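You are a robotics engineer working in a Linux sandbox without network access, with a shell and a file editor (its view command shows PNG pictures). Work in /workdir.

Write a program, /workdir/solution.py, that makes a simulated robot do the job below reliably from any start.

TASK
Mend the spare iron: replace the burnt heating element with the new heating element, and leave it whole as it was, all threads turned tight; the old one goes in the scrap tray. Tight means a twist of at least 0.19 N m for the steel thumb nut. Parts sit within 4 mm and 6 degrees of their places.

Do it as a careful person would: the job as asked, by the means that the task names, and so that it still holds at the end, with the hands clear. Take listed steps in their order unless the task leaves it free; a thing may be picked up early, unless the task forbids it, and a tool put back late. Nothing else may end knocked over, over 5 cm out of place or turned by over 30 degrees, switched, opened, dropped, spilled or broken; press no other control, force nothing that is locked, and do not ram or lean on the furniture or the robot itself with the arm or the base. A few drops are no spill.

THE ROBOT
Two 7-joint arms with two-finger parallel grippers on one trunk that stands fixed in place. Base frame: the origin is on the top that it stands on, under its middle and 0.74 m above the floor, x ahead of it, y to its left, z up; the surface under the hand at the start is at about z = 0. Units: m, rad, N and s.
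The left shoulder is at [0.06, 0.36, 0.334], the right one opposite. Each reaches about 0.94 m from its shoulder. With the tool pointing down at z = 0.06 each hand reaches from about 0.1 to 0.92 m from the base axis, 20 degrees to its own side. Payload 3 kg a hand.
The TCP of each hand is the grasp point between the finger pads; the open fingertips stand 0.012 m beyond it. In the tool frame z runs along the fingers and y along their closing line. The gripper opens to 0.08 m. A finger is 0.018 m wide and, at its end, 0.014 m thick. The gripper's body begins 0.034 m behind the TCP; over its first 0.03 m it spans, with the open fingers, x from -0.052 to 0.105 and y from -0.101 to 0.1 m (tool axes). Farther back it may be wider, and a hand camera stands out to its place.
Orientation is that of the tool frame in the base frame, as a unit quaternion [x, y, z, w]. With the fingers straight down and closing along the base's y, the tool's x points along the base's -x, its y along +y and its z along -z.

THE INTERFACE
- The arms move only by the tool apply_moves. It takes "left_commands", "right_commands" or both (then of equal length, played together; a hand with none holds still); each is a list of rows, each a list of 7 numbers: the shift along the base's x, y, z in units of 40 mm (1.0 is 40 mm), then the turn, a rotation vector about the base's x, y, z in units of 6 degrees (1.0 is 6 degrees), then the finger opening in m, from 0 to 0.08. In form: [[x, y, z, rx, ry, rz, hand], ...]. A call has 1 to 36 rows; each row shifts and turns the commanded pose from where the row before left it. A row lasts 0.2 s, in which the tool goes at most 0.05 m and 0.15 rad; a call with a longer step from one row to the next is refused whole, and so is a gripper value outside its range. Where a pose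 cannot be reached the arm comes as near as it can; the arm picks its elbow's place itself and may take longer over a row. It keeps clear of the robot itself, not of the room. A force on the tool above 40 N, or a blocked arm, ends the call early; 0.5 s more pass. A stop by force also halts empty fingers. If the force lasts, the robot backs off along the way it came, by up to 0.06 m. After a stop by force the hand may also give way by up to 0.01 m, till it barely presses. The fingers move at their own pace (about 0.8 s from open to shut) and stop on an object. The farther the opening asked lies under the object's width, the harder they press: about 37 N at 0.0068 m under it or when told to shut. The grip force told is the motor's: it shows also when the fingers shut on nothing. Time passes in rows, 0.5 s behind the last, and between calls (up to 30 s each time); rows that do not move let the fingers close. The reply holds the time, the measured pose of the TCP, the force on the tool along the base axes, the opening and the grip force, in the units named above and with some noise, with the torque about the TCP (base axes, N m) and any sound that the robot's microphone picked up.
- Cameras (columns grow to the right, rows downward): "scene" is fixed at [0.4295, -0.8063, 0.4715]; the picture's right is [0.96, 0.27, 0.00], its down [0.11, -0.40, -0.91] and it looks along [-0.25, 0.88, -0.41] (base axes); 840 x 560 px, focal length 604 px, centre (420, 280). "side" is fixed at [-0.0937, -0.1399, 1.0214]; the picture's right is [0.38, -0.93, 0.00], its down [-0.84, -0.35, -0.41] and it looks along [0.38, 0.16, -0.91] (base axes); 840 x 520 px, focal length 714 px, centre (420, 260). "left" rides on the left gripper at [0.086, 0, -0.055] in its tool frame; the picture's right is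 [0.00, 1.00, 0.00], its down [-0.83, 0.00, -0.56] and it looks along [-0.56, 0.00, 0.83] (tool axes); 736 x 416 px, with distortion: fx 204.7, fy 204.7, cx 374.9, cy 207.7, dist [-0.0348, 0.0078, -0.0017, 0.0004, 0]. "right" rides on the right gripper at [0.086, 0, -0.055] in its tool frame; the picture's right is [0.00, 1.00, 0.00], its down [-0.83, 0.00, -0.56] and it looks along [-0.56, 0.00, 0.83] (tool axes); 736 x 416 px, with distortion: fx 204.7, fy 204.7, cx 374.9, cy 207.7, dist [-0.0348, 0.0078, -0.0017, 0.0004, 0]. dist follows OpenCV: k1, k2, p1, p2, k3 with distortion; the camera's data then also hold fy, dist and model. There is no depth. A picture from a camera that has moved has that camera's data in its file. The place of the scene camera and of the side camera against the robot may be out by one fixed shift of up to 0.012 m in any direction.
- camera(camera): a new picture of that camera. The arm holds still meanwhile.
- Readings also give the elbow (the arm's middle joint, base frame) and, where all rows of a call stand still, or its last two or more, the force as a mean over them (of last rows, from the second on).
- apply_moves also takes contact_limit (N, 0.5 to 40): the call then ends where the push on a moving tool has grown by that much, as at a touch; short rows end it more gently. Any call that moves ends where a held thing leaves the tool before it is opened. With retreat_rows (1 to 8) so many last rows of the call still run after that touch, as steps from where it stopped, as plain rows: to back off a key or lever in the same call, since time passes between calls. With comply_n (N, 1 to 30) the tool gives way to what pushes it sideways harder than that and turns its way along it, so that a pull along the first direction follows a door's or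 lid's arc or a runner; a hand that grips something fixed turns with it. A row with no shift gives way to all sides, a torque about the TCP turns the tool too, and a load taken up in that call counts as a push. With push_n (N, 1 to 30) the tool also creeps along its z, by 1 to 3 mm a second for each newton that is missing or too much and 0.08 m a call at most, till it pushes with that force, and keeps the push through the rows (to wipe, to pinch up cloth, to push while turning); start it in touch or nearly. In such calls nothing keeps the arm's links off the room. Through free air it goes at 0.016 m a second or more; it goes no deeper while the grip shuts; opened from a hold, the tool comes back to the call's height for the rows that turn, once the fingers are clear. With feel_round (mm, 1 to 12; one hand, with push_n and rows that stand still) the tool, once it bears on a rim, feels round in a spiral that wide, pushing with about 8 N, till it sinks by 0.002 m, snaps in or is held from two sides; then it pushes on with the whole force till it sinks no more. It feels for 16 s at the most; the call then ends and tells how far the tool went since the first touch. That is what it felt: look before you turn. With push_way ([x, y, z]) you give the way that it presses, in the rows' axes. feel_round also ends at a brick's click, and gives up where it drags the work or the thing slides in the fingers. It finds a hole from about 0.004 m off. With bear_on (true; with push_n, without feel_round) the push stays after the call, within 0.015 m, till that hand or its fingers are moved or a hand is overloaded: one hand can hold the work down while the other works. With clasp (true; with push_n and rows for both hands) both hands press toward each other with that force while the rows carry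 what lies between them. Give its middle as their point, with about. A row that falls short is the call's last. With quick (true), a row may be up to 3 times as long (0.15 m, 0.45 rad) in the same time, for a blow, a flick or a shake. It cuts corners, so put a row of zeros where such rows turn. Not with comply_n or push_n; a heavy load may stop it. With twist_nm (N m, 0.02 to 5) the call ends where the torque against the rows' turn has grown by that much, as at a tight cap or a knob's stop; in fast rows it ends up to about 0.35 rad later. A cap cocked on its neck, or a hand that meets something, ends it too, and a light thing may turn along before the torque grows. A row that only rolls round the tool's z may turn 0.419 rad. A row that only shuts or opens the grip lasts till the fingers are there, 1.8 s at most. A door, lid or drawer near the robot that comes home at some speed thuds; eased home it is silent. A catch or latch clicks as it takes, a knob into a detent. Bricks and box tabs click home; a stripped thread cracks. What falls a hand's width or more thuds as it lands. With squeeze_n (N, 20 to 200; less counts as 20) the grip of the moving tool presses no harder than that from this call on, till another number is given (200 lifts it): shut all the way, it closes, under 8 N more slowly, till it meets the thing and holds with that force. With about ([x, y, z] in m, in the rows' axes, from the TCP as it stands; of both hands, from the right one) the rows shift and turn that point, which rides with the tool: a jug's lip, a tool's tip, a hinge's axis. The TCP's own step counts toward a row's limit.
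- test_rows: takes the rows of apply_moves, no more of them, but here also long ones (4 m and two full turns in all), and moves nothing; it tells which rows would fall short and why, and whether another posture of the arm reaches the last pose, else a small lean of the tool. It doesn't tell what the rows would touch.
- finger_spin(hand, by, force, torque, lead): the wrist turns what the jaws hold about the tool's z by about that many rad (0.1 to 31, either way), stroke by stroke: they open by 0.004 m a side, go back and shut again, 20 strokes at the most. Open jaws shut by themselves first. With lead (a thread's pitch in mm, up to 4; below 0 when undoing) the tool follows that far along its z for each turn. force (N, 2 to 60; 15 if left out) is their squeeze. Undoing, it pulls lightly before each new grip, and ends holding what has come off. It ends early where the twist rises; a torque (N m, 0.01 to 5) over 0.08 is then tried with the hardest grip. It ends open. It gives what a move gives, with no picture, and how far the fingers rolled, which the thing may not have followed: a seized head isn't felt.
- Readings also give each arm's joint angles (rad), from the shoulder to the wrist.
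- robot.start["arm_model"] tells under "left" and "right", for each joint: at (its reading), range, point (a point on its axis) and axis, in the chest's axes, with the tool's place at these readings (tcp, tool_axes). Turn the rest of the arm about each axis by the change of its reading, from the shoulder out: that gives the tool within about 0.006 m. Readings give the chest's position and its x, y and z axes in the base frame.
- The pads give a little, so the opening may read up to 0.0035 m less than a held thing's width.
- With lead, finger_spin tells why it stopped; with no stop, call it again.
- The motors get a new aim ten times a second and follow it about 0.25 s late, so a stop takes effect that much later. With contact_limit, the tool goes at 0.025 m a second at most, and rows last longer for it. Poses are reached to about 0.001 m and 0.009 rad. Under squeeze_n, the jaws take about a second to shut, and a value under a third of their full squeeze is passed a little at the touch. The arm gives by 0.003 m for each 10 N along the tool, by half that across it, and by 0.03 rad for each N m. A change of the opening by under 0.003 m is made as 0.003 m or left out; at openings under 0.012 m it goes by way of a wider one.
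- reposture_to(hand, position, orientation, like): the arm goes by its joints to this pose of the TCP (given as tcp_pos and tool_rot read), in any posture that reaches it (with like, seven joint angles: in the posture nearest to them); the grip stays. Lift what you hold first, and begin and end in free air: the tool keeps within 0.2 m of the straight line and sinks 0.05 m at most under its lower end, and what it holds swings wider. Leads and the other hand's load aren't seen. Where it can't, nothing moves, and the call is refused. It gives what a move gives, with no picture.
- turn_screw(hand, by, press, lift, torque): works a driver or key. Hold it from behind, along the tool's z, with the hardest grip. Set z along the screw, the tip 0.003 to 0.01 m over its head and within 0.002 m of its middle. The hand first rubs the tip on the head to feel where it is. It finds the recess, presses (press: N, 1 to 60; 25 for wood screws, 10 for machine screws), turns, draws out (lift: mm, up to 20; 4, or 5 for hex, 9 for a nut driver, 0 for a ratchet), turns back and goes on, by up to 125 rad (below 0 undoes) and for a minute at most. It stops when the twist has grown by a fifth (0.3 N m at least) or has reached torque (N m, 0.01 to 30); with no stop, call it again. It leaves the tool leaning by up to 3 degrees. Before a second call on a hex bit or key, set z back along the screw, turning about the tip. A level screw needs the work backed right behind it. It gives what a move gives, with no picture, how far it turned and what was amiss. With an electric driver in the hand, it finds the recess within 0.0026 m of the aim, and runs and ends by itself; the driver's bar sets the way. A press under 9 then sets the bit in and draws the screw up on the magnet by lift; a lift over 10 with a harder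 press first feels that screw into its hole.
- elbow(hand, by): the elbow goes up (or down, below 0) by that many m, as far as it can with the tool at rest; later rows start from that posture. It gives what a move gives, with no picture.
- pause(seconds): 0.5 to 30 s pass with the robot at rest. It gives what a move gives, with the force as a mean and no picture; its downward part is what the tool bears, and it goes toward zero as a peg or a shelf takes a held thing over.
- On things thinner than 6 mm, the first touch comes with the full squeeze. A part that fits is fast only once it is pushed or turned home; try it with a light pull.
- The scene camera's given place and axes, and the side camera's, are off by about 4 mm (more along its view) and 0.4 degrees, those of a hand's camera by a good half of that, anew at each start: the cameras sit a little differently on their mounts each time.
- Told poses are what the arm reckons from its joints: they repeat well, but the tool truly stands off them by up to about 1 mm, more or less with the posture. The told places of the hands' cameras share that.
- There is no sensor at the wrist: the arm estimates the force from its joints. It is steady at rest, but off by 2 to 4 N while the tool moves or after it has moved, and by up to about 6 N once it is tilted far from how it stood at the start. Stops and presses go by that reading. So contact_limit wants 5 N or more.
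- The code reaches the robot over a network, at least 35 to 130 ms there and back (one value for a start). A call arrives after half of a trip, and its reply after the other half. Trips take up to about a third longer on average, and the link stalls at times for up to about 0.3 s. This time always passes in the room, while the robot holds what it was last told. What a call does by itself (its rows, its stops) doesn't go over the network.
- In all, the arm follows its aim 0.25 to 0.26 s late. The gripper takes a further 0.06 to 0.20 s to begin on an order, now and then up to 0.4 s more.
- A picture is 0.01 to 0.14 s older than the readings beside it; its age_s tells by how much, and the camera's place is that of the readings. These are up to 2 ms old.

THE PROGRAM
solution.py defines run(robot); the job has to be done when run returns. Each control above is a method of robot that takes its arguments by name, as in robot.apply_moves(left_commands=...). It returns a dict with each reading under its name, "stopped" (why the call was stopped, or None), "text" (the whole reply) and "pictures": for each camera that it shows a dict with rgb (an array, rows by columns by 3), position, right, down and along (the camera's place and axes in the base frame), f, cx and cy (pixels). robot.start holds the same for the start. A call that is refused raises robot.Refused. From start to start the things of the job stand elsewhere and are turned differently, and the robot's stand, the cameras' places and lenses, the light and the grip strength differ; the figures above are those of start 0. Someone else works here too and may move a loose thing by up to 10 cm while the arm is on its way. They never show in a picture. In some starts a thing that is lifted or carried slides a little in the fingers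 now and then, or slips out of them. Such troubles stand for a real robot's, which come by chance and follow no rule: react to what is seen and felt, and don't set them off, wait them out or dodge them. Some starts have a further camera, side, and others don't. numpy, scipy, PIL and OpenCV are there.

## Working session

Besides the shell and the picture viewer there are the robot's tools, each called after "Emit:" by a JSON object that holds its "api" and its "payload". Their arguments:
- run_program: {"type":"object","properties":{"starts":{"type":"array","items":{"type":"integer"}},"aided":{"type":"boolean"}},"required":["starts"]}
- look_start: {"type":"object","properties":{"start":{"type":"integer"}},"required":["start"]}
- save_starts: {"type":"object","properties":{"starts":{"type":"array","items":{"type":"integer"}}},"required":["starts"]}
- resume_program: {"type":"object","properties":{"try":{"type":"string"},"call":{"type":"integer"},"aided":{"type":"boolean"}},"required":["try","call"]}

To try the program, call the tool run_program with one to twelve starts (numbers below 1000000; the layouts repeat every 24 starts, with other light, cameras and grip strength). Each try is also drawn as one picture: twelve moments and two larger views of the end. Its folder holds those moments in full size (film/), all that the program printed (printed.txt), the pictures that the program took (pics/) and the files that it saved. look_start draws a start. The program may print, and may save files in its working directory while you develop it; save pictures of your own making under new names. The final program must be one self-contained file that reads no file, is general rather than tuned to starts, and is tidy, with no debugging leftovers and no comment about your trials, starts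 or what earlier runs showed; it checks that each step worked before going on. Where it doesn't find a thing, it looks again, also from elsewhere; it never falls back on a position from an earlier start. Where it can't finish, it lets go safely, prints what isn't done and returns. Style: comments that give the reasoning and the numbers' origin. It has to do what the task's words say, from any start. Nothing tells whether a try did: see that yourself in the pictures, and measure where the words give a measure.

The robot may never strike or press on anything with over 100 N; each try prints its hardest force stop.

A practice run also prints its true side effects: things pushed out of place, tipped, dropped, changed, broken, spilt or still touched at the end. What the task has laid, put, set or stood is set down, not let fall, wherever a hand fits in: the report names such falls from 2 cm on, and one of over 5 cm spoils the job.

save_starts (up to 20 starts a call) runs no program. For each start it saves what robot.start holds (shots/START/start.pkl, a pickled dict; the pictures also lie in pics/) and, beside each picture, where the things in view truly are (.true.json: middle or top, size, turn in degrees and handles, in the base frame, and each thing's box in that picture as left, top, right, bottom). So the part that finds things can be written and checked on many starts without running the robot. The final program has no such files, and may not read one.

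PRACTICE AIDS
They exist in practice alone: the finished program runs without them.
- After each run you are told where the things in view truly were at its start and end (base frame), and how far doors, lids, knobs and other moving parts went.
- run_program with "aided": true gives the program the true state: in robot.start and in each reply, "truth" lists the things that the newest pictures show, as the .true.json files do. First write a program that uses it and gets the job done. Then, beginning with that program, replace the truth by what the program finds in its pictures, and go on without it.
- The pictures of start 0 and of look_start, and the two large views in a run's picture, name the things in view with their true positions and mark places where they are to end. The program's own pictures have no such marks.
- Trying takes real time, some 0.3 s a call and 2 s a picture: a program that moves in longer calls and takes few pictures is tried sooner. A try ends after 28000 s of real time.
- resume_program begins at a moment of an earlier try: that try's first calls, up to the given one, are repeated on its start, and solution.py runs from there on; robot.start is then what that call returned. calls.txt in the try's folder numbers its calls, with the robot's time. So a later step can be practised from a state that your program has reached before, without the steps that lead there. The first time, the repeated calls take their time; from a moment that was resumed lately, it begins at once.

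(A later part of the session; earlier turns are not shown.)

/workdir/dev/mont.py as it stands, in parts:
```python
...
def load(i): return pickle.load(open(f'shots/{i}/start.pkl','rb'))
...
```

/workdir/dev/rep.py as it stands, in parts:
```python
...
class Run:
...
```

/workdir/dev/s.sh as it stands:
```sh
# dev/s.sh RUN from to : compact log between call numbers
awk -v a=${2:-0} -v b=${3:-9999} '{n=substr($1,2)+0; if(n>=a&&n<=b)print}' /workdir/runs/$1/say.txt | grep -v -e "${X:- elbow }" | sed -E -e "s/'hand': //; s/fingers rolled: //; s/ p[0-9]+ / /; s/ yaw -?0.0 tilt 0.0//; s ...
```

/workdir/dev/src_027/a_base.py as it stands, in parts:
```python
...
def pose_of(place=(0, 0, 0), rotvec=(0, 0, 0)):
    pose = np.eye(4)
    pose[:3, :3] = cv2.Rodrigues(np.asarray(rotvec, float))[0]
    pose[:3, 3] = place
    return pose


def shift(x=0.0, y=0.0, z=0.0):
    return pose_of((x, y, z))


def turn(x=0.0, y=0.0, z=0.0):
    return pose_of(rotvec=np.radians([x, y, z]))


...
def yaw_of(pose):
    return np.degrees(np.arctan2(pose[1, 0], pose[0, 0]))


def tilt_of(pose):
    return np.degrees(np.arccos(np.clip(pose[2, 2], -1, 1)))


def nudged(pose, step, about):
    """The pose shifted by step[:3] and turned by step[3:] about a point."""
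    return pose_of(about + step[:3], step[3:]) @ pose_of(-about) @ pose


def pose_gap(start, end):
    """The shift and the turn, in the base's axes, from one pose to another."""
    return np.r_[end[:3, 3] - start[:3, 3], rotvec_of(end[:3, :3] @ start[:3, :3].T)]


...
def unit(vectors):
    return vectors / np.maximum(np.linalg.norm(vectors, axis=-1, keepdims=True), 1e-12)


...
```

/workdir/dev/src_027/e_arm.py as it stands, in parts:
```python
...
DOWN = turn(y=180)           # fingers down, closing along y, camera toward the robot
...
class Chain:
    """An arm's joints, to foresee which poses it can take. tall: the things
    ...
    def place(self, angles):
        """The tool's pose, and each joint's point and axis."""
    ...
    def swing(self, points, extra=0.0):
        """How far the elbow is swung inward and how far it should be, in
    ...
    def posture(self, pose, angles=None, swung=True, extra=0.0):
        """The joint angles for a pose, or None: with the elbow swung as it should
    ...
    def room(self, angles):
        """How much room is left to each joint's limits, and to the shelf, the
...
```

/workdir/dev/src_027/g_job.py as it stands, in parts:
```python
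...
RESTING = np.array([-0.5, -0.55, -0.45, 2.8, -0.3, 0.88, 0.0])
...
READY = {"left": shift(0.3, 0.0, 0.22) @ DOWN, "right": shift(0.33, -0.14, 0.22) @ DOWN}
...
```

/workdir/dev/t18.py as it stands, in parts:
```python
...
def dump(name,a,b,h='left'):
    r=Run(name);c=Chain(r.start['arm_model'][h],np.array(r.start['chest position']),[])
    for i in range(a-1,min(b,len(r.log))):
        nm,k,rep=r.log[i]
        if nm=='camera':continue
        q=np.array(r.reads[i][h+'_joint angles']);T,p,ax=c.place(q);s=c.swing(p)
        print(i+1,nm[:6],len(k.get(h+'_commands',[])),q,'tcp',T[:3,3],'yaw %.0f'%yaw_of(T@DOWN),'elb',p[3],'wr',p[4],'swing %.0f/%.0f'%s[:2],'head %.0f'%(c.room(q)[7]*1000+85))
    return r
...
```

```bash
cd /workdir; cat > dev/t34.py <<'E'
import sys,os
sys.path.insert(0,'/workdir/dev')
from rep import *
np.set_printoptions(precision=3,suppress=True,linewidth=200)
def path_of(st,k,h='left'):
    p=pose_of(st[h+'_tcp_pos'],Rotation.from_quat(st[h+'_tool_rot']).as_rotvec());out=[]
    for row in k[h+'_commands']:
        p=nudged(p,np.r_[np.array(row[:3])*.04,np.radians(6)*np.array(row[3:6])],p[:3,3]);out.append(p)
    return out
rows=[]
for d in sorted(glob.glob('/workdir/runs/02[457]_*')):
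    if not os.path.exists(d+'/log.pkl'):continue
    start,log,states=pickle.load(open(d+'/log.pkl','rb'))
    chs={h:Chain(start['arm_model'][h],np.array(start['chest position']),[]) for h in('left','right')}
    st=dict(start)
    for n,(name,k,r) in enumerate(log):
        new={**st,**r}
        if name=='apply_moves' and n>5:
            h='left' if 'left_commands' in k else 'right';ch=chs[h]
            if np.abs(np.array(k[h+'_commands'])[:,:6]).sum()>.3 and not (r['stopped'] and 'contact_limit' in k):
                a=np.array(st[h+'_joint angles']);A=[a]
                for p in path_of(st,k,h):
                    a=ch.posture(p,a,swung=False)
                    if a is None:break
                    A.append(a)
                if a is not None:
                    A=np.array(A);real=np.array(new[h+'_joint angles'])
                    sw=lambda a:ch.swing(ch.place(a)[1])[0]
                    rows.append((d[-11:],n+1,h,sw(real)-sw(a),A[:,1].max(),A[:,3].max(),A[:,5].min(),np.abs(np.diff(A,axis=0)).max(),min(sw(x) for x in A),len(A),min(ch.room(x)[7] for x in A)))
        st=new
pickle.dump(rows,open('/tmp/dev.pkl','wb'))
print(len(rows))
for r in sorted(rows,key=lambda r:-abs(r[3]))[:40]:print(r[:3],np.array(r[3:]))
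E
OMP_NUM_THREADS=1 python3 dev/t34.py
```

```text
5056
('/024_start0', 249, 'left') [-54.261  -0.393   2.519   0.782   0.143  22.154  25.      0.089]
('/027_start7', 102, 'left') [-47.123  -0.379   2.585   0.752   0.124  21.908  11.      0.108]
('/027_start7', 493, 'left') [-37.924  -0.251   2.893   0.339   0.444  14.514  19.      0.08 ]
('/024_start0', 468, 'left') [21.889  0.883  2.951  0.391  0.237 17.533 16.     0.016]
('025_start20', 487, 'left') [-21.064  -0.468   2.563   0.66    0.164  25.936  17.      0.002]
('/024_start0', 373, 'left') [18.212  0.469  2.553  0.724  0.157 25.742  3.     0.139]
('/024_start9', 256, 'left') [-16.158  -0.939   1.532   0.682   0.101  27.018   9.      0.143]
('/024_start0', 458, 'left') [14.867  0.623  2.606  0.862  0.066 32.593  3.     0.175]
('027_start16', 258, 'right') [-13.965  -0.205   2.787   0.707   0.307  11.661  19.      0.002]
('/024_start0', 443, 'left') [13.867  0.514  2.553  0.717  0.103 27.806  3.     0.149]
('/024_start0', 603, 'left') [13.239  0.732  2.688  0.89   0.048 39.737  3.     0.181]
('/024_start0', 478, 'left') [13.185  0.866  2.944  0.639  0.189 36.298 20.     0.033]
('/024_start9', 246, 'left') [-12.68   -0.658   2.344   0.807   0.104  30.652  25.      0.121]
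('/025_start7', 107, 'left') [-12.38   -0.48    2.347   0.841   0.093  27.537   7.      0.13 ]
('025_start20', 274, 'right') [-11.801  -0.573   3.013   0.405   0.121  33.91   15.      0.097]
('/024_start0', 390, 'left') [11.384  0.607  2.601  0.842  0.132 32.12   3.     0.167]
('027_start20', 268, 'right') [-10.122  -0.565   2.968   0.303   0.107  32.689  25.      0.101]
('/024_start0', 315, 'left') [10.076  0.471  2.593  0.956  0.214 19.107  8.     0.079]
('/024_start0', 408, 'left') [ 9.738  0.858  2.814  0.894  0.078 30.183  8.     0.07 ]
('025_start22', 30, 'left') [ 9.721 -0.301  2.495  0.725  0.19  17.48  18.     0.08 ]
('025_start14', 27, 'left') [ 9.248 -0.691  1.608  0.95   0.123 24.383 13.     0.093]
('025_start21', 24, 'left') [-8.738 -0.673  1.778  0.989  0.114 29.232 14.     0.104]
('025_start20', 27, 'left') [ 8.737 -0.688  1.573  1.001  0.12  21.741 16.     0.09 ]
('/027_start7', 494, 'left') [  8.569   0.471   2.902   0.379   0.147 -21.736   3.     -0.006]
('027_start20', 27, 'left') [ 8.387 -0.695  1.574  0.999  0.12  22.128 16.     0.091]
('/024_start7', 103, 'left') [-8.269 -0.487  2.217  0.862  0.087 26.51   5.     0.123]
('/024_start9', 247, 'left') [ 8.164 -0.679  1.609  0.674  0.108 17.836  9.     0.086]
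('/024_start0', 327, 'left') [ 8.151  0.709  2.723  0.665  0.158 13.577 14.     0.022]
('/025_start2', 179, 'left') [ 7.567 -0.245  2.903  0.322  0.459 14.006 15.     0.058]
('/024_start0', 605, 'left') [ 7.559  0.968  2.646  1.105  0.055 54.739  4.     0.223]
('/024_start0', 395, 'left') [ 7.345  0.78   2.846  0.661  0.143 13.12  14.     0.004]
('/025_start0', 316, 'right') [ 7.098 -0.693  2.892  0.642  0.07  39.053  8.     0.081]
('027_start20', 293, 'right') [-7.082 -0.531  2.569  1.007  0.137 30.498 20.     0.019]
('/024_start0', 480, 'left') [ 6.935  0.803  2.887  0.897  0.085 40.115  3.     0.174]
('027_start19', 193, 'left') [-6.907 -0.482  2.835  0.81   0.09  27.745 12.     0.142]
('025_start17', 208, 'left') [ 6.688 -0.309  2.881  0.386  0.364 17.687 15.     0.072]
('/024_start0', 466, 'left') [ 6.669  0.984  2.888  1.082  0.056 51.757  3.     0.188]
('027_start10', 28, 'left') [ 6.516 -0.691  1.562  0.976  0.125 20.764 15.     0.077]
('/024_start0', 538, 'left') [-6.422  0.668  2.421  0.675  0.116 22.608 13.     0.115]
('025_start20', 289, 'right') [-6.419 -0.488  2.975  0.327  0.09  27.938 25.     0.054]
```

```bash
cd /workdir; cat > dev/t35.py <<'E'
import sys
sys.path.insert(0,'/workdir/dev')
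from rep import *
np.set_printoptions(precision=3,suppress=True,linewidth=200)
def path_of(st,k,h='left'):
    p=pose_of(st[h+'_tcp_pos'],Rotation.from_quat(st[h+'_tool_rot']).as_rotvec());out=[]
    for row in k[h+'_commands']:
        p=nudged(p,np.r_[np.array(row[:3])*.04,np.radians(6)*np.array(row[3:6])],p[:3,3]);out.append(p)
    return out
for a in sys.argv[1:]:
    run,n=a.split(':');n=int(n)
    r=Run(run);k=r.log[n-1][1];h='left' if 'left_commands' in k else 'right'
    ch=Chain(r.start['arm_model'][h],np.array(r.start['chest position']),[])
    st=r.reads[n-2];a=np.array(st[h+'_joint angles'])
    print(run,n,a,np.round(ch.swing(ch.place(a)[1])[:2]),'dt',r.reads[n-1]['t']-st['t'],{x:y for x,y in k.items() if 'comm' not in x})
    for p in path_of(st,k,h):
        a=ch.posture(p,a,swung=False)
        print('   ',p[:3,3],round(yaw_of(p@DOWN)),a,np.round(ch.swing(ch.place(a)[1])[:2]),ch.room(a)[-4:-1])
    a=np.array(r.reads[n-1][h+'_joint angles']);print('  real',a,np.round(ch.swing(ch.place(a)[1])[:2]),r.reads[n-1][h+'_tcp_pos'],r.log[n-1][2]['stopped'])
    print([l for l in r.log[n-1][2]['text'].split('\n') if not l.startswith(('left_','right_','chest','truth','t:'))])
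E
python3 dev/t35.py 027_start7:102 027_start16:258; sh dev/s.sh 027_start7 95 112
```

```text
027_start7 102 [-0.274 -0.394  1.312  2.585  0.576  0.752  0.005] [22. 26.] dt 3.7000000000000455 {}
    [ 0.287 -0.023  0.192] -29 [-0.343 -0.381  1.416  2.535  0.566  0.753  0.129] [22. 25.] [0.111 0.121 0.164]
    [ 0.28  -0.047  0.192] -24 [-0.426 -0.379  1.528  2.48   0.563  0.763  0.244] [22. 25.] [0.108 0.111 0.144]
    [ 0.272 -0.071  0.192] -20 [-0.512 -0.396  1.64   2.42   0.576  0.782  0.346] [23. 25.] [0.11  0.098 0.123]
    [ 0.265 -0.094  0.192] -16 [-0.588 -0.432  1.736  2.355  0.606  0.81   0.435] [25. 25.] [0.117 0.081 0.1  ]
    [ 0.257 -0.118  0.192] -12 [-0.649 -0.479  1.811  2.286  0.641  0.844  0.518] [27. 25.] [0.126 0.062 0.078]
    [ 0.25  -0.142  0.192] -8 [-0.698 -0.53   1.87   2.214  0.677  0.881  0.603] [29. 25.] [0.136 0.043 0.055]
    [ 0.242 -0.166  0.192] -4 [-0.74  -0.583  1.917  2.139  0.708  0.92   0.69 ] [31. 25.] [0.146 0.026 0.033]
    [ 0.235 -0.19   0.192] 0 [-0.778 -0.635  1.955  2.06   0.736  0.959  0.78 ] [34. 25.] [0.155 0.01  0.011]
    [ 0.235 -0.19   0.192] 0 [-0.778 -0.635  1.955  2.06   0.736  0.959  0.78 ] [34. 25.] [0.155 0.01  0.011]
    [ 0.235 -0.19   0.192] 0 [-0.778 -0.635  1.955  2.06   0.736  0.959  0.78 ] [34. 25.] [0.155 0.01  0.011]
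  real [ 0.559  0.354  0.728  2.094 -0.326  0.81   1.489] [-13.  25.] [0.2354, -0.1894, 0.1918] None
["left joints allow a turn about the tool's z of: [5.585, -0.698]"]
027_start16 258 [-0.555 -0.562  1.021  2.787  0.988  0.934 -0.435] [28. 36.] dt 4.5 {}
    [ 0.378 -0.201  0.189] 0 [-0.583 -0.563  1.024  2.785  0.994  0.947 -0.341] [28. 37.] [0.074 0.097 0.378]
    [ 0.38  -0.207  0.189] -7 [-0.611 -0.567  1.027  2.784  1.001  0.963 -0.242] [28. 38.] [0.072 0.095 0.384]
    [ 0.382 -0.213  0.189] -14 [-0.639 -0.57   1.029  2.782  1.007  0.979 -0.143] [28. 39.] [0.069 0.095 0.39 ]
    [ 0.384 -0.219  0.189] -21 [-0.667 -0.572  1.032  2.78   1.012  0.995 -0.043] [29. 40.] [0.066 0.094 0.396]
    [ 0.386 -0.225  0.189] -28 [-0.697 -0.573  1.036  2.777  1.016  1.011  0.058] [29. 41.] [0.063 0.094 0.403]
    [ 0.387 -0.231  0.189] -35 [-0.727 -0.574  1.039  2.774  1.019  1.026  0.159] [29. 41.] [0.06  0.095 0.409]
    [ 0.389 -0.237  0.189] -43 [-0.757 -0.574  1.044  2.77   1.021  1.042  0.261] [29. 42.] [0.057 0.096 0.416]
    [ 0.391 -0.243  0.189] -50 [-0.788 -0.573  1.049  2.766  1.022  1.057  0.364] [29. 43.] [0.054 0.098 0.422]
    [ 0.393 -0.249  0.189] -58 [-0.82  -0.572  1.054  2.761  1.023  1.072  0.467] [29. 44.] [0.05  0.1   0.429]
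    [ 0.395 -0.255  0.189] -65 [-0.852 -0.57   1.061  2.756  1.023  1.087  0.57 ] [29. 45.] [0.046 0.102 0.436]
    [ 0.397 -0.261  0.189] -73 [-0.885 -0.568  1.067  2.75   1.022  1.102  0.674] [29. 46.] [0.042 0.105 0.443]
    [ 0.397 -0.261  0.189] -73 [-0.885 -0.568  1.067  2.75   1.022  1.102  0.674] [29. 46.] [0.042 0.105 0.443]
    [ 0.397 -0.261  0.163] -73 [-0.94  -0.48   1.155  2.76   1.049  0.998  0.646] [25. 46.] [0.028 0.128 0.442]
    [ 0.397 -0.261  0.138] -73 [-1.027 -0.367  1.268  2.764  1.059  0.874  0.623] [20. 45.] [0.013 0.161 0.442]
    [ 0.397 -0.261  0.112] -73 [-1.197 -0.205  1.449  2.767  1.02   0.707  0.625] [12. 45.] [0.002 0.211 0.447]
    [ 0.397 -0.261  0.086] -73 [-1.463 -0.454  1.756  2.722  1.29   0.875  0.446] [26. 45.] [0.027 0.159 0.432]
    [ 0.397 -0.261  0.086] -73 [-1.463 -0.454  1.756  2.722  1.29   0.875  0.446] [26. 45.] [0.027 0.159 0.432]
    [ 0.397 -0.261  0.086] -73 [-1.463 -0.454  1.756  2.722  1.29   0.875  0.446] [26. 45.] [0.027 0.159 0.432]
  real [-1.635 -0.215  1.906  2.745  1.117  0.668  0.532] [12. 45.] [0.3962, -0.2609, 0.086] None
["right joints allow a turn about the tool's z of: [1.571, -4.189]"]
[96 410s] track rear nut n1 m 0.69 s 234 at [398.2 333.4 8.4] yaw -90.0 tilt 0.0 ERR [0.2 0.4 -0.6]
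[96 410s] == unscrew front nut cpu 30
[96 410s] plan front nut cpu 0.1 left grip [0]
[103 424s] track front nut n1 m 0.79 s 218 at [234.8 -188.9 134.4] yaw 0.1 tilt 0.0 ERR [-0.2 0.1 0.4]
[109 430s] track front nut n2 m 0.72 s 314 at [234.9 -188.8 134.4] yaw 0.1 tilt 0.0 ERR [-0.1 0.2 0.4]
[112 446s] finger_spin {left by: -0.8 lead: -1 torque: 0.6} p=[0.2349 -0.1891 0.1425] F=[-0.2 -0.6 -0.9] w=0.0403 STOP= -0.803 | strokes: 1
```

```bash
cd /workdir; cat > dev/t36.py <<'E'
import sys,os
sys.path.insert(0,'/workdir/dev')
from rep import *
np.set_printoptions(precision=3,suppress=True,linewidth=220)
def path_of(st,k,h='left'):
    p=pose_of(st[h+'_tcp_pos'],Rotation.from_quat(st[h+'_tool_rot']).as_rotvec());out=[]
    for row in k[h+'_commands']:
        p=nudged(p,np.r_[np.array(row[:3])*.04,np.radians(6)*np.array(row[3:6])],p[:3,3]);out.append(p)
    return out
rows=[]
for d in sorted(glob.glob('/workdir/runs/02[3457]_*')):
    if not os.path.exists(d+'/log.pkl'):continue
    start,log,states=pickle.load(open(d+'/log.pkl','rb'))
    chs={h:Chain(start['arm_model'][h],np.array(start['chest position']),[]) for h in('left','right')}
    st=dict(start)
    for n,(name,k,r) in enumerate(log):
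        new={**st,**r}
        if name=='apply_moves' and n>5:
            h='left' if 'left_commands' in k else 'right';ch=chs[h];o='right' if h=='left' else 'left'
            if np.abs(np.array(k[h+'_commands'])[:,:6]).sum()>.3 and not (r['stopped'] and 'contact_limit' in k):
                a=np.array(st[h+'_joint angles']);A=[a]
                for p in path_of(st,k,h):
                    a=ch.posture(p,a,swung=False)
                    if a is None:break
                    A.append(a)
                if a is not None:
                    A=np.array(A);real=np.array(new[h+'_joint angles'])
                    sw=lambda a:ch.swing(ch.place(a)[1])[0]
                    rows.append(dict(run=d[13:],n=n+1,h=h,dev=sw(real)-sw(a),A=A,P=[ch.place(x) for x in A],real=ch.place(real),O=chs[o].place(np.array(st[o+'_joint angles'])),room=np.array([ch.room(x) for x in A]),sw=[sw(x) for x in A],stopped=r['stopped'],short=np.linalg.norm(ch.place(a)[0][:3,3]-ch.place(real)[0][:3,3])))
        st=new
pickle.dump(rows,open('/tmp/dev.pkl','wb'))
print(len(rows))
E
OMP_NUM_THREADS=1 python3 dev/t36.py
cat > dev/t37.py <<'E'
import pickle,numpy as np
np.set_printoptions(precision=3,suppress=True,linewidth=220)
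rows=pickle.load(open('/tmp/dev.pkl','rb'))
def feats(r,P):
    tool,pt,ax=P;_,op,oa=r['O'];side=1 if r['h']=='left' else -1
    sh=op[1]+np.linspace(-.075,.075,7)[:,None]*oa[1]
    d=lambda a,b:np.linalg.norm(np.atleast_2d(a)[:,None]-b[None],axis=2).min()
    fore=pt[4]+np.linspace(0,.25,6)[:,None]*ax[4]*side
    return np.array([d(fore,op[1][None]),d(fore,sh),d(pt[4]-.08*ax[5],sh),d(pt[4]+.08*ax[5],sh),d(pt[6]+np.linspace(-.03,.1,4)[:,None]*tool[:3,2],sh)])
if __name__=='__main__':
    out=[]
    for r in rows:
        if r['A'][0,1]>0 or r['sw'][0]<3:continue
        f=np.min([feats(r,P) for P in r['P']],axis=0)
        out.append((r,f))
    print('axis2 of resting arm',rows[-1]['O'][2][1],rows[-1]['h'])
    print('-- deviating')
    for r,f in out:
        if abs(r['dev'])>10 or r['short']>.01:print(r['run'],r['n'],r['h'],round(r['dev']),round(r['short'],3),f,r['room'][:,-3:-1].min(0),r['P'][-1][0][:3,3],round(r['sw'][-1]),r['room'][:,:7].min().round(2))
    print('-- nearest')
    for r,f in sorted(out,key=lambda x:x[1][1:].min())[:40]:print(r['run'],r['n'],r['h'],round(r['dev']),round(r['short'],3),f,r['room'][:,-3:-1].min(0),r['P'][-1][0][:3,3],round(r['sw'][-1]))
E
python3 dev/t37.py
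```

```text
5235
axis2 of resting arm [0.486 0.874 0.   ] left
-- deviating
/023_start7 27 left -11 0.001 [0.256 0.197 0.136 0.269 0.208] [0.002 0.002] [ 0.235 -0.091  0.191] 28 0.4
/023_start7 54 left -58 0.193 [0.272 0.2   0.132 0.275 0.185] [-0.024  0.015] [ 0.235 -0.172  0.191] 43 0.17
/024_start0 249 left -54 0.001 [0.212 0.145 0.092 0.236 0.216] [ 0.014 -0.048] [ 0.315 -0.343  0.082] 26 0.04
/024_start9 246 left -13 0.0 [0.252 0.187 0.108 0.267 0.211] [ 0.004 -0.009] [ 0.376 -0.283  0.19 ] 31 0.29
/024_start9 256 left -16 0.019 [0.215 0.146 0.109 0.238 0.25 ] [ 0.    -0.037] [ 0.333 -0.286  0.085] 33 0.09
/025_start2 352 left 0 0.024 [0.57  0.503 0.608 0.682 0.665] [0.089 0.432] [0.534 0.263 0.103] 43 0.63
/025_start2 353 left -1 0.023 [0.59  0.517 0.654 0.699 0.737] [0.163 0.464] [0.534 0.263 0.103] 43 0.69
/025_start20 274 right -12 0.001 [0.51  0.443 0.578 0.55  0.663] [0.013 0.359] [ 0.333 -0.325  0.076] 36 0.02
/025_start20 487 left -21 0.275 [0.482 0.417 0.399 0.528 0.514] [0.011 0.265] [0.403 0.117 0.179] 48 0.39
/025_start7 107 left -12 0.001 [0.264 0.192 0.127 0.266 0.174] [0.    0.009] [ 0.235 -0.19   0.192] 36 0.4
/025_start9 383 left 2 0.029 [0.582 0.509 0.473 0.578 0.57 ] [0.073 0.337] [0.43  0.161 0.104] 15 0.18
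/025_start9 384 left 1 0.028 [0.579 0.506 0.473 0.576 0.586] [0.148 0.335] [0.43  0.161 0.103] 16 0.19
/027_start16 258 right -14 0.001 [0.608 0.54  0.619 0.509 0.582] [0.094 0.372] [ 0.397 -0.261  0.086] 26 0.13
/027_start19 193 left -7 0.102 [0.351 0.279 0.211 0.351 0.249] [0.058 0.095] [0.294 0.121 0.184] 45 0.2
/027_start20 268 right -10 0.002 [0.512 0.445 0.55  0.512 0.629] [0.021 0.328] [ 0.366 -0.283  0.1  ] 33 0.05
/027_start20 293 right -7 0.287 [0.458 0.386 0.463 0.321 0.394] [0.043 0.207] [ 0.303 -0.013  0.187] 39 0.45
/027_start7 102 left -47 0.001 [0.266 0.194 0.129 0.268 0.174] [0.01  0.011] [ 0.235 -0.19   0.192] 34 0.3
/027_start7 493 left -38 0.263 [0.269 0.196 0.13  0.27  0.177] [0.034 0.015] [ 0.235 -0.187  0.178] 28 0.09
-- nearest
/024_start0 249 left -54 0.001 [0.212 0.145 0.092 0.236 0.216] [ 0.014 -0.048] [ 0.315 -0.343  0.082] 26
/024_start9 246 left -13 0.0 [0.252 0.187 0.108 0.267 0.211] [ 0.004 -0.009] [ 0.376 -0.283  0.19 ] 31
/024_start9 256 left -16 0.019 [0.215 0.146 0.109 0.238 0.25 ] [ 0.    -0.037] [ 0.333 -0.286  0.085] 33
/027_start20 326 left 3 0.002 [0.258 0.185 0.118 0.267 0.241] [0.008 0.001] [ 0.385 -0.354  0.218] 30
/025_start21 24 left -9 0.001 [0.263 0.196 0.121 0.273 0.228] [0.015 0.001] [ 0.32  -0.255  0.165] 30
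/024_start9 247 left 8 0.001 [0.264 0.196 0.125 0.275 0.234] [0.041 0.008] [ 0.382 -0.291  0.089] 20
/025_start7 107 left -12 0.001 [0.264 0.192 0.127 0.266 0.174] [0.    0.009] [ 0.235 -0.19   0.192] 36
/025_start7 110 left -5 0.0 [0.269 0.194 0.127 0.268 0.176] [0.054 0.015] [ 0.235 -0.189  0.142] 21
/025_start21 27 left 3 0.001 [0.271 0.204 0.127 0.283 0.225] [0.045 0.008] [ 0.278 -0.124  0.192] 13
/025_start17 23 left 1 0.002 [0.264 0.193 0.128 0.278 0.244] [0.005 0.005] [ 0.338 -0.258  0.124] 33
/024_start7 106 left -4 0.001 [0.27  0.195 0.129 0.269 0.177] [0.056 0.017] [ 0.234 -0.189  0.142] 20
/027_start19 27 left 0 0.002 [0.262 0.191 0.129 0.277 0.238] [0.006 0.004] [0.235 0.008 0.193] 36
/027_start7 102 left -47 0.001 [0.266 0.194 0.129 0.268 0.174] [0.01  0.011] [ 0.235 -0.19   0.192] 34
/025_start17 26 left -1 0.001 [0.264 0.193 0.129 0.278 0.245] [0.004 0.006] [0.285 0.008 0.193] 36
/027_start19 24 left 1 0.001 [0.263 0.192 0.129 0.278 0.246] [0.008 0.005] [ 0.341 -0.266  0.122] 32
/027_start7 493 left -38 0.263 [0.269 0.196 0.13  0.27  0.177] [0.034 0.015] [ 0.235 -0.187  0.178] 28
/025_start14 27 left 9 0.001 [0.268 0.198 0.131 0.282 0.246] [0.023 0.006] [ 0.418 -0.317  0.128] 24
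/025_start7 109 left -5 0.002 [0.27  0.197 0.131 0.27  0.173] [0.048 0.017] [ 0.235 -0.188  0.172] 24
/024_start7 103 left -8 0.002 [0.268 0.196 0.131 0.269 0.174] [0.02  0.014] [ 0.235 -0.19   0.192] 31
/023_start7 54 left -58 0.193 [0.272 0.2   0.132 0.275 0.185] [-0.024  0.015] [ 0.235 -0.172  0.191] 43
/024_start7 105 left -5 0.001 [0.271 0.197 0.132 0.271 0.173] [0.05  0.018] [ 0.235 -0.188  0.172] 24
/024_start7 109 left 3 0.001 [0.274 0.199 0.135 0.272 0.185] [0.069 0.022] [ 0.235 -0.189  0.142] 12
/025_start7 112 left 3 0.001 [0.275 0.2   0.136 0.272 0.184] [0.07  0.023] [ 0.235 -0.189  0.142] 12
/023_start7 27 left -11 0.001 [0.256 0.197 0.136 0.269 0.208] [0.002 0.002] [ 0.235 -0.091  0.191] 28
/024_start7 195 left 1 0.001 [0.275 0.2   0.136 0.273 0.183] [0.072 0.023] [ 0.237 -0.19   0.149] 12
/024_start7 26 left -1 0.001 [0.257 0.199 0.137 0.27  0.207] [0.005 0.002] [ 0.235 -0.091  0.192] 25
/027_start4 27 left 1 0.001 [0.268 0.199 0.138 0.284 0.244] [0.012 0.011] [0.235 0.008 0.193] 35
/027_start15 23 left 1 0.002 [0.254 0.185 0.138 0.276 0.253] [0.011 0.002] [ 0.353 -0.302  0.125] 35
/027_start15 26 left 0 0.001 [0.253 0.185 0.138 0.276 0.25 ] [0.012 0.002] [0.286 0.008 0.192] 35
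/024_start7 114 left 3 0.0 [0.276 0.201 0.138 0.273 0.184] [0.074 0.024] [ 0.235 -0.189  0.143] 12
/025_start3 28 left -2 0.001 [0.259 0.2   0.138 0.273 0.217] [0.011 0.004] [ 0.235 -0.042  0.193] 35
/027_start4 24 left 0 0.001 [0.27  0.2   0.139 0.285 0.255] [0.012 0.012] [ 0.351 -0.268  0.135] 33
/027_start8 25 left 1 0.001 [0.263 0.202 0.139 0.275 0.222] [-0.001  0.006] [ 0.317 -0.274  0.216] 33
/027_start8 28 left -1 0.002 [0.263 0.202 0.139 0.274 0.216] [0.012 0.006] [ 0.235 -0.041  0.193] 38
/024_start7 121 left 4 0.001 [0.276 0.202 0.139 0.273 0.184] [0.075 0.025] [ 0.235 -0.189  0.144] 12
/027_start13 27 left 2 0.001 [0.26  0.202 0.139 0.274 0.22 ] [0.019 0.003] [0.235 0.008 0.192] 32
/027_start20 30 left 2 0.001 [0.257 0.19  0.141 0.28  0.247] [0.025 0.004] [ 0.285 -0.042  0.192] 24
/025_start20 30 left 2 0.001 [0.256 0.189 0.141 0.28  0.246] [0.025 0.004] [ 0.285 -0.042  0.193] 24
/025_start7 162 left 3 0.001 [0.279 0.204 0.141 0.276 0.183] [0.078 0.027] [ 0.236 -0.189  0.149] 12
/027_start12 29 left 6 0.001 [0.254 0.187 0.141 0.28  0.233] [0.031 0.002] [0.235 0.008 0.193] 24
```

```bash
cd /workdir; cat > dev/t38.py <<'E'
import sys,os
sys.path.insert(0,'/workdir/dev')
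from rep import *
np.set_printoptions(precision=3,suppress=True,linewidth=220)
r=Run('027_start7')
rows=pickle.load(open('/tmp/dev.pkl','rb'))
chs={h:Chain(r.start['arm_model'][h],np.array(r.start['chest position']),[]) for h in('left','right')}
for h in chs:
    ch=chs[h];o='left' if h=='right' else 'right'
    rest=ch.place(RESTING)[0];ready=ch.posture(READY[h])
    print(h,'rest',rest[:3,3],yaw_of(rest@DOWN),'ready',ready,'swing',ch.swing(ch.place(RESTING)[1])[:2])
    hubs=np.array([P[1][4]+s*P[2][5] for x in rows if x['h']==o and x['run'][1:4] in('025','027') for P in x['P'][::2] for s in(-.08,.08)])
    near=hubs[np.linalg.norm(hubs-ch.points[1],axis=1)<.23]
    if len(near):
        b=np.degrees(np.arctan2((near-ch.points[1])[:,1]*-ch.side,(near-ch.points[1])[:,0]));print(' bearings of near hubs',len(near),np.percentile(b,[0,5,50,95,100]),'dz',np.percentile(near[:,2]-.334,[0,50,100]))
    a=RESTING.copy()
    for q1 in (-.5,-.25,0,.25,.5,.75):
        # self motion to this q1
        for _ in range(60):
            tool,pt,ax=ch.place(a)
            J=np.vstack([np.cross(ax,tool[:3,3]-pt).T,ax.T,np.eye(7)[:1]])
            g=np.r_[pose_gap(tool,rest),q1-a[0]];a=a+np.clip(np.linalg.solve(J,g),-.1,.1)
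        tool,pt,ax=ch.place(a)
        sh=pt[1]+np.linspace(-.075,.075,7)[:,None]*ax[1]
        d=np.linalg.norm(hubs[:,None]-sh,axis=2).min()
        path=[a+(ready-a)*k for k in np.linspace(0,1,30)]
        rooms=np.array([ch.room(x) for x in path]);T=np.array([ch.place(x)[0][:3,3] for x in path])
        dev=max(np.linalg.norm(np.cross(t-T[0],unit(T[-1]-T[0]))) for t in T)
        s0=np.array(r.start[h+'_joint angles'])
        print(' ',a,'elbow',pt[3],'hub',round(d,3),'to ready: shelf',rooms[:,7].min().round(3),'z',T[:,2].min().round(3),T[:,2].max().round(3),'xmax',T[:,0].max().round(3),'dev',round(dev,3),'tilt',round(max(tilt_of(ch.place(x)[0]@DOWN) for x in path)))
E
python3 dev/t38.py
```

```text
left rest [0.269 0.636 0.247] 39.73276530764656 ready [-0.223 -0.462  1.226  2.553  0.593  0.849  0.547] swing (np.float64(-14.490764639614127), np.float64(48.0))
  [-0.5  -0.55 -0.45  2.8  -0.3   0.88  0.  ] elbow [-0.047  0.343  0.642] hub 0.245 to ready: shelf 0.02 z 0.22 0.293 xmax 0.454 dev 0.179 tilt 6
  [-0.25  -0.637 -0.71   2.785 -0.499  0.943  0.154] elbow [-0.087  0.378  0.625] hub 0.25 to ready: shelf 0.019 z 0.22 0.318 xmax 0.452 dev 0.186 tilt 8
  [-0.    -0.808 -0.952  2.758 -0.732  1.075  0.335] elbow [-0.135  0.427  0.587] hub 0.26 to ready: shelf 0.017 z 0.22 0.355 xmax 0.445 dev 0.198 tilt 12
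  [ 0.25  -1.149 -1.14   2.717 -1.007  1.361  0.549] elbow [-0.187  0.501  0.495] hub 0.274 to ready: shelf 0.002 z 0.22 0.417 xmax 0.423 dev 0.22 tilt 17
  [ 0.5   -1.71  -1.189  2.673 -1.279  1.872  0.742] elbow [-0.182  0.579  0.321] hub 0.291 to ready: shelf -0.025 z 0.22 0.491 xmax 0.381 dev 0.259 tilt 25
  [ 0.75  -2.198 -1.074  2.65  -1.47   2.352  0.833] elbow [-0.095  0.603  0.18 ] hub 0.31 to ready: shelf 0.009 z 0.22 0.532 xmax 0.346 dev 0.296 tilt 33
right rest [ 0.269 -0.636  0.247] -39.72970013363536 ready [-0.132 -0.643  0.894  2.803  0.646  0.888  0.207] swing (np.float64(-14.47187835395555), np.float64(48.0))
 bearings of near hubs 1375 [ 8.235 20.073 62.399 75.858 76.29 ] dz [-0.133  0.019  0.134]
  [-0.5  -0.55 -0.45  2.8  -0.3   0.88  0.  ] elbow [-0.047 -0.343  0.642] hub 0.12 to ready: shelf 0.047 z 0.22 0.275 xmax 0.408 dev 0.114 tilt 3
  [-0.25  -0.637 -0.71   2.785 -0.499  0.943  0.154] elbow [-0.087 -0.378  0.625] hub 0.124 to ready: shelf 0.049 z 0.22 0.294 xmax 0.407 dev 0.121 tilt 4
  [ 0.    -0.808 -0.952  2.758 -0.732  1.075  0.335] elbow [-0.135 -0.427  0.587] hub 0.129 to ready: shelf 0.048 z 0.22 0.324 xmax 0.401 dev 0.133 tilt 6
  [ 0.25  -1.148 -1.14   2.717 -1.007  1.361  0.549] elbow [-0.187 -0.5    0.495] hub 0.141 to ready: shelf 0.037 z 0.22 0.373 xmax 0.384 dev 0.157 tilt 10
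  [ 0.5   -1.709 -1.189  2.673 -1.279  1.871  0.742] elbow [-0.182 -0.579  0.321] hub 0.155 to ready: shelf 0.011 z 0.22 0.434 xmax 0.354 dev 0.199 tilt 15
  [ 0.75  -2.198 -1.075  2.65  -1.47   2.351  0.833] elbow [-0.095 -0.603  0.18 ] hub 0.166 to ready: shelf 0.03 z 0.22 0.47 xmax 0.336 dev 0.239 tilt 22
```

```bash
cd /workdir; cat > dev/t39.py <<'E'
import sys,os
sys.path.insert(0,'/workdir/dev')
from rep import *
np.set_printoptions(precision=3,suppress=True,linewidth=220)
r=Run('027_start7')
rows=pickle.load(open('/tmp/dev.pkl','rb'))
h='right';o='left'
ch=Chain(r.start['arm_model'][h],np.array(r.start['chest position']),[])
ready=ch.posture(READY[h])
hubs=np.array([P[1][4]+s*P[2][5] for x in rows if x['h']==o and x['run'][1:4] in('025','027') for P in x['P'][::2] for s in(-.08,.08)])
starts=[]
for d in sorted(glob.glob('/workdir/runs/02[457]_*')):
    start,log,states=pickle.load(open(d+'/log.pkl','rb'));starts.append(np.array(log[1][2]['right_joint angles']))
def ev(a,b):
    path=[a+(b-a)*k for k in np.linspace(0,1,25)]
    rooms=np.array([ch.room(x) for x in path]);T=np.array([ch.place(x)[0][:3,3] for x in path])
    dev=max(np.linalg.norm(np.cross(t-T[0],unit(T[-1]-T[0]))) for t in T)
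    return np.array([rooms[:,7].min(),T[:,2].min(),T[:,2].max(),T[:,0].max(),dev])
print('old',ev(RESTING,ready),np.min([ev(RESTING,s) for s in starts],0),np.max([ev(RESTING,s) for s in starts],0))
for xy in ((.33,-.64),(.36,-.62),(.38,-.66),(.40,-.62),(.36,-.58)):
  for z in (.22,):
    rest=shift(*xy,z)@turn(z=-35)@DOWN
    a=RESTING.copy()
    for q1 in (0,.3,.5,.6,.7,.8):
        for _ in range(80):
            tool,pt,ax=ch.place(a)
            J=np.vstack([np.cross(ax,tool[:3,3]-pt).T,ax.T,np.eye(7)[:1]])
            g=np.r_[pose_gap(tool,rest),q1-a[0]];a=a+np.clip(np.linalg.solve(J,g),-.1,.1)
        tool,pt,ax=ch.place(a)
        if q1<.5 or abs(a[1])>1.3:continue
        sh=pt[1]+np.linspace(-.075,.075,7)[:,None]*ax[1]
        d=np.linalg.norm(hubs[:,None]-sh,axis=2).min()
        S=np.array([ev(a,s) for s in starts])
        print(xy,a.round(2),'elbow',pt[3].round(2),'hub',round(d,3),'shelf',ch.room(a)[7].round(3),'ready',ev(a,ready),'starts',S[:,0].min().round(3),S[:,2].max().round(3),'old',ev(a,RESTING)[0].round(3))
E
python3 dev/t39.py
```

```text
old [0.047 0.22  0.275 0.408 0.114] [-0.029  0.247  0.289  0.36   0.017] [0.074 0.247 0.291 0.503 0.079]
(0.33, -0.64) [ 0.5  -1.05 -1.29  2.62 -1.08  1.25  0.59] elbow [-0.13 -0.56  0.51] hub 0.155 shelf 0.169 ready [0.029 0.22  0.383 0.401 0.177] starts -0.029 0.352 old 0.105
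(0.36, -0.62) [ 0.5  -0.77 -1.24  2.63 -0.87  1.03  0.54] elbow [-0.08 -0.52  0.58] hub 0.155 shelf 0.129 ready [0.032 0.22  0.347 0.425 0.15 ] starts -0.029 0.323 old 0.105
(0.36, -0.62) [ 0.6  -1.   -1.3   2.6  -1.05  1.21  0.65] elbow [-0.1  -0.57  0.52] hub 0.162 shelf 0.155 ready [0.026 0.22  0.382 0.408 0.173] starts -0.029 0.35 old 0.105
(0.38, -0.66) [ 0.5  -0.47 -1.27  2.53 -0.61  0.86  0.3 ] elbow [-0.01 -0.49  0.63] hub 0.155 shelf 0.077 ready [0.018 0.22  0.326 0.46  0.148] starts -0.029 0.308 old 0.077
(0.38, -0.66) [ 0.6  -0.65 -1.35  2.51 -0.8   0.97  0.44] elbow [-0.04 -0.53  0.6 ] hub 0.162 shelf 0.106 ready [0.018 0.22  0.356 0.452 0.166] starts -0.029 0.327 old 0.103
(0.38, -0.66) [ 0.7  -0.97 -1.39  2.48 -1.05  1.21  0.6 ] elbow [-0.08 -0.58  0.52] hub 0.168 shelf 0.148 ready [0.008 0.22  0.408 0.427 0.201] starts -0.029 0.367 old 0.105
(0.4, -0.62) [ 0.5  -0.44 -1.18  2.57 -0.56  0.83  0.37] elbow [ 0.   -0.48  0.63] hub 0.155 shelf 0.062 ready [0.02  0.22  0.314 0.458 0.13 ] starts -0.029 0.303 old 0.062
(0.4, -0.62) [ 0.6  -0.56 -1.27  2.55 -0.7   0.91  0.47] elbow [-0.02 -0.51  0.61] hub 0.162 shelf 0.081 ready [0.022 0.22  0.335 0.455 0.143] starts -0.029 0.313 old 0.081
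(0.4, -0.62) [ 0.7  -0.77 -1.35  2.53 -0.9   1.05  0.61] elbow [-0.05 -0.55  0.57] hub 0.168 shelf 0.113 ready [0.019 0.22  0.369 0.444 0.167] starts -0.029 0.337 old 0.103
(0.4, -0.62) [ 0.8  -1.11 -1.37  2.5  -1.14  1.32  0.76] elbow [-0.07 -0.61  0.49] hub 0.162 shelf 0.156 ready [0.004 0.22  0.42  0.415 0.205] starts -0.029 0.379 old 0.103
(0.36, -0.58) [ 0.5  -0.83 -1.18  2.7  -0.9   1.06  0.64] elbow [-0.09 -0.53  0.57] hub 0.155 shelf 0.135 ready [0.041 0.22  0.34  0.411 0.136] starts -0.029 0.319 old 0.105
(0.36, -0.58) [ 0.6  -1.03 -1.25  2.68 -1.05  1.22  0.74] elbow [-0.11 -0.57  0.52] hub 0.162 shelf 0.156 ready [0.035 0.22  0.368 0.397 0.157] starts -0.029 0.342 old 0.105
```

View /workdir/start0/pics/000_side.png

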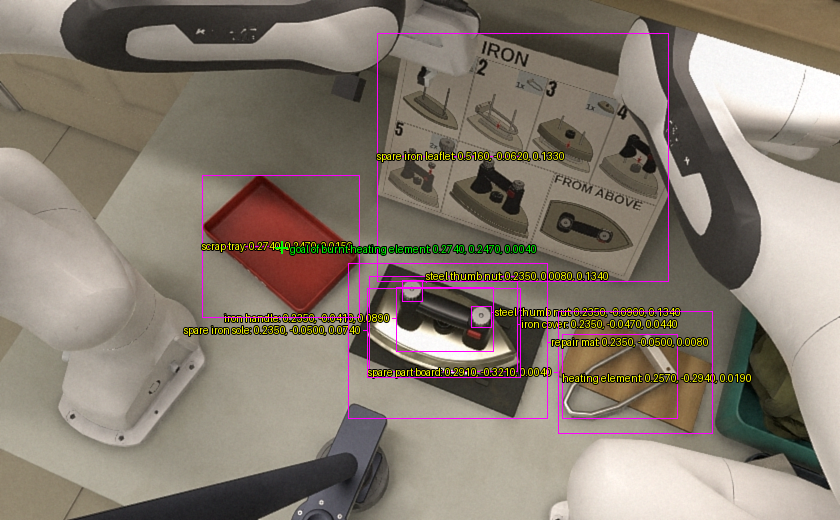

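```bash
cd /workdir; cat dev/ed.py; cat >> dev/t39.py <<'E'
print()
rest=shift(.38,-.63,.24)@turn(z=-35)@DOWN;a=RESTING.copy()
for q1 in (0,.3,.6):
  for _ in range(80):
    tool,pt,ax=ch.place(a)
    J=np.vstack([np.cross(ax,tool[:3,3]-pt).T,ax.T,np.eye(7)[:1]])
    g=np.r_[pose_gap(tool,rest),q1-a[0]];a=a+np.clip(np.linalg.solve(J,g),-.1,.1)
print(a,ch.place(a)[1][3],ev(a,RESTING))
E
python3 dev/t39.py | tail -1; W=150 sh dev/s.sh 027_start19 192 220;echo;  W=150 sh dev/s.sh 027_start13 392 402; echo; W=150 sh dev/s.sh 027_start4 178 192;
```

```text
import re
def sub(f,a,b,n=1):
    p='/workdir/src/'+f;s=open(p).read();assert s.count(a)==n,(f,a[:60],s.count(a));open(p,'w').write(s.replace(a,b))
def span(f,a,z,b):
    p='/workdir/src/'+f;s=open(p).read();i=s.index(a);j=s.index(z,i) if z else len(s);open(p,'w').write(s[:i]+b+s[j:])
[ 0.6   -0.826 -1.265  2.539 -0.891  1.123  0.568] [-0.073 -0.546  0.567] [0.104 0.24  0.278 0.38  0.034]
[192 827s] weigh front nut m 0.75 c 0.79 s 320 w 0.0249 slid [-0.7 0.1 0.5] [-0.0 0.0 -0.1] at [235.0 -89.5 175.1] yaw 2.1 tilt 0.2 ERR [-0.0 -0.5 0.1
[192 827s] == bring front nut cpu 36
[193 830s] {} p=[0.2657 0.0229 0.1837] F=[1.5 0.3 0.4] w=0.0 STOP=row 6 : the held thing left the tool; the comman 
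[193 830s] !! put: Astray the front nut is not in the fingers
[193 830s] == recover front nut cpu 36
[196 834s] search span 0.15 n 73 cpu 12.7 match 0.62 seen 176 at [216.0 72.0 65.0] yaw -85 tilt 90
[200 852s] search span 0.01 n 11 cpu 0.2 match 0.54 seen 259 at [221.0 72.0 19.0] yaw -78 tilt 91
[200 852s] search span 0.01 n 11 cpu 0.2 match 0.52 seen 229 at [222.0 72.0 21.0] yaw -89 tilt 90
[200 852s] search span 0.01 n 11 cpu 0.2 match 0.57 seen 268 at [222.0 72.0 22.0] yaw -89 tilt 91
[200 852s] search span 0.01 n 11 cpu 0.2 match 0.55 seen 287 at [224.0 71.0 30.0] yaw -93 tilt 96
[200 852s] search span 0.01 n 11 cpu 0.2 match 0.59 seen 264 at [226.0 64.0 49.0] yaw 87 tilt 87
[200 852s] found part front nut at [225.5 64.0 49.0] yaw 86.9 tilt 87.4 ERR [-180.5 121.0 40.0]
[200 852s] == bring front nut cpu 57
[200 852s] plan front nut cpu 3.1 left grip [86]
[204 870s] track front nut n1 m 0.39 s 164 at [225.4 66.4 49.0] yaw 86.9 tilt 87.4 ERR [-180.6 123.4 40.0]
[207 874s] !! track: Astray the front nut is not where it was
[207 874s] == recover front nut cpu 61
[214 884s] search span 0.15 n 73 cpu 12.9 match 0.55 seen 160 at [226.0 63.0 65.0] yaw -90 tilt 89
[216 901s] search span 0.01 n 11 cpu 0.2 match 0.54 seen 136 at [235.0 65.0 17.0] yaw 22 tilt 90
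[216 901s] search span 0.01 n 11 cpu 0.2 match 0.57 seen 137 at [234.0 65.0 18.0] yaw -84 tilt 90
[216 901s] search span 0.01 n 11 cpu 0.2 match 0.61 seen 142 at [223.0 65.0 21.0] yaw -92 tilt 90
[216 901s] search span 0.01 n 11 cpu 0.2 match 0.63 seen 142 at [223.0 65.0 21.0] yaw -92 tilt 89
[216 901s] search span 0.01 n 11 cpu 0.2 match 0.58 seen 146 at [228.0 63.0 31.0] yaw -81 tilt 90
[216 901s] search span 0.01 n 11 cpu 0.2 match 0.59 seen 148 at [224.0 64.0 29.0] yaw -100 tilt 89
[216 901s] found part front nut at [223.3 64.7 20.8] yaw -92.0 tilt 90.0 ERR [-182.7 121.7 11.8]
[216 901s] == bring front nut cpu 82
[216 901s] !! plan: Trouble neither hand can take the front nut where it lies
[216 901s] == let_go cpu 83
[218 913s] END cpu 83 real 1701

[395 1189s] !! track: Astray the front nut is not where it was
[395 1189s] == recover front nut cpu 81
[398 1196s] search span 0.15 n 73 cpu 11.9 match 0.54 seen 225 at [301.0 12.0 66.0] yaw -178 tilt 92
[400 1211s] search span 0.01 n 11 cpu 0.2 match 0.58 seen 144 at [296.0 -20.0 13.0] yaw 166 tilt 90
[400 1211s] search span 0.01 n 11 cpu 0.2 match 0.57 seen 138 at [297.0 -20.0 13.0] yaw 175 tilt 90
[400 1211s] search span 0.01 n 11 cpu 0.2 match 0.56 seen 157 at [296.0 -15.0 17.0] yaw 166 tilt 90
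[400 1211s] search span 0.01 n 11 cpu 0.2 match 0.51 seen 239 at [303.0 -16.0 16.0] yaw 178 tilt 92
[400 1211s] search span 0.01 n 11 cpu 0.2 match 0.54 seen 166 at [296.0 -16.0 21.0] yaw 160 tilt 90
[400 1211s] search span 0.01 n 11 cpu 0.2 match 0.52 seen 270 at [303.0 -13.0 21.0] yaw 178 tilt 93
[400 1211s] search span 0.01 n 11 cpu 0.2 match 0.52 seen 295 at [302.0 -12.0 30.0] yaw 178 tilt 93
[400 1211s] search span 0.01 n 11 cpu 0.2 match 0.56 seen 262 at [298.0 -4.0 44.0] yaw -178 tilt 91
[400 1211s] found part front nut at [296.5 -19.6 12.8] yaw 165.8 tilt 90.0 ERR [-57.5 -180.6 3.8]
[400 1211s] == bring front nut cpu 101
[400 1211s] !! plan: Trouble neither hand can take the front nut where it lies
[400 1211s] == let_go cpu 102
[402 1223s] END cpu 102 real 2140

[178 631s] {} p=[0.4906 0.4127 0.0673] F=[-0.7 0.8 0.5] w=0.0241 STOP= head pan tilt: [0.075 1.11]
[179 631s] weigh rear nut m 0.75 c 0.77 s 286 w 0.0241 slid [0.3 0.1 1.0] [-0.0 -0.0 -0.0] at [490.3 412.9 58.3] yaw -1.0 tilt 0.2 ERR [0.3 -0.1 0.3]
[180 635s] {} p=[0.3647 0.4731 0.1662] F=[0.6 1.3 -0.6] w=0.0241 STOP= head pan tilt: [0.075 1.11]
[181 637s] {squeeze_n: 200} p=[0.3648 0.4731 0.1662] F=[0.4 1.4 -0.1] w=0.0502 STOP= head pan tilt: [0.075 1.11] | heard: thud
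[181 637s] DROPPED rear nut lean 29 from [0.36 0.473 0.158]
[181 637s] !! bring: Astray the rear nut is not in the fingers
[181 637s] == recover rear nut cpu 77
[182 638s] {squeeze_n: 200} p=[0.3646 0.4731 0.1667] F=[0.6 1.5 -0.8] w=0.0682 STOP= head pan tilt: [0.075 1.11]
[183 641s] {contact_limit: 15} p=[0.3648 0.473 0.2097] F=[-0.7 1.7 -2.7] w=0.0682 STOP= head pan tilt: [0.075 1.11]
[184 641s] search span 0.15 n 73 cpu 12.5 match 0.53 seen 96 at [324.0 337.0 65.0] yaw -173 tilt 90
[185 658s] {} p=[0.3937 0.3765 0.1748] F=[0.7 0.9 -2.1] w=0.0682 STOP= head pan tilt: [0.075 1.11]
[187 670s] {} p=[0.3595 0.4735 0.24] F=[-0.4 1.1 0.8] w=0.0682 STOP= head pan tilt: [0.075 1.11]
[188 670s] search span 0.15 n 73 cpu 11.9 match 0.53 seen 127 at [284.0 346.0 30.0] yaw 99 tilt 58
[189 686s] {} p=[0.3532 0.3855 0.1404] F=[-0.7 0.7 -0.3] w=0.0682 STOP= head pan tilt: [0.075 1.11]
[190 686s] search span 0.01 n 1 cpu 0.1 match 0.51 seen 169 at [294.0 333.0 8.0] yaw 98 tilt 0
[190 686s] search span 0.01 n 11 cpu 0.2 match 0.55 seen 179 at [277.0 337.0 16.0] yaw 97 tilt 58
[190 686s] search span 0.01 n 11 cpu 0.2 match 0.56 seen 182 at [276.0 337.0 17.0] yaw 97 tilt 58
[190 686s] search span 0.01 n 11 cpu 0.2 match 0.54 seen 212 at [276.0 340.0 20.0] yaw 97 tilt 58
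[190 686s] search span 0.01 n 11 cpu 0.2 match 0.58 seen 205 at [276.0 339.0 19.0] yaw 96 tilt 57
[190 686s] search span 0.01 n 11 cpu 0.2 match 0.53 seen 256 at [284.0 346.0 30.0] yaw 98 tilt 58
[190 686s] search span 0.01 n 11 cpu 0.2 match 0.52 seen 251 at [284.0 346.0 30.0] yaw 99 tilt 59
[190 686s] search span 0.01 n 1 cpu 0.1 match 0.54 seen 291 at [281.0 346.0 30.0] yaw 97 tilt 60
[190 686s] found part rear nut at [276.6 337.4 16.3] yaw 97.5 tilt 58.0 ERR [117.6 -93.6 7.3]
[190 686s] == bring rear nut cpu 119
[190 686s] !! plan: Trouble neither hand can take the rear nut where it lies
[190 686s] == let_go cpu 119
[191 696s] {squeeze_n: 200} p=[0.3533 0.3855 0.1404] F=[-0.7 0.6 -0.2] w=0.0799 STOP= head pan tilt: [0.075 1.11]
[192 700s] {contact_limit: 6} p=[0.3529 0.3857 0.2001] F=[1.6 0.8 -1.6] w=0.0799 STOP= head pan tilt: [0.075 1.11]
[192 700s] END cpu 119 real 1217
```

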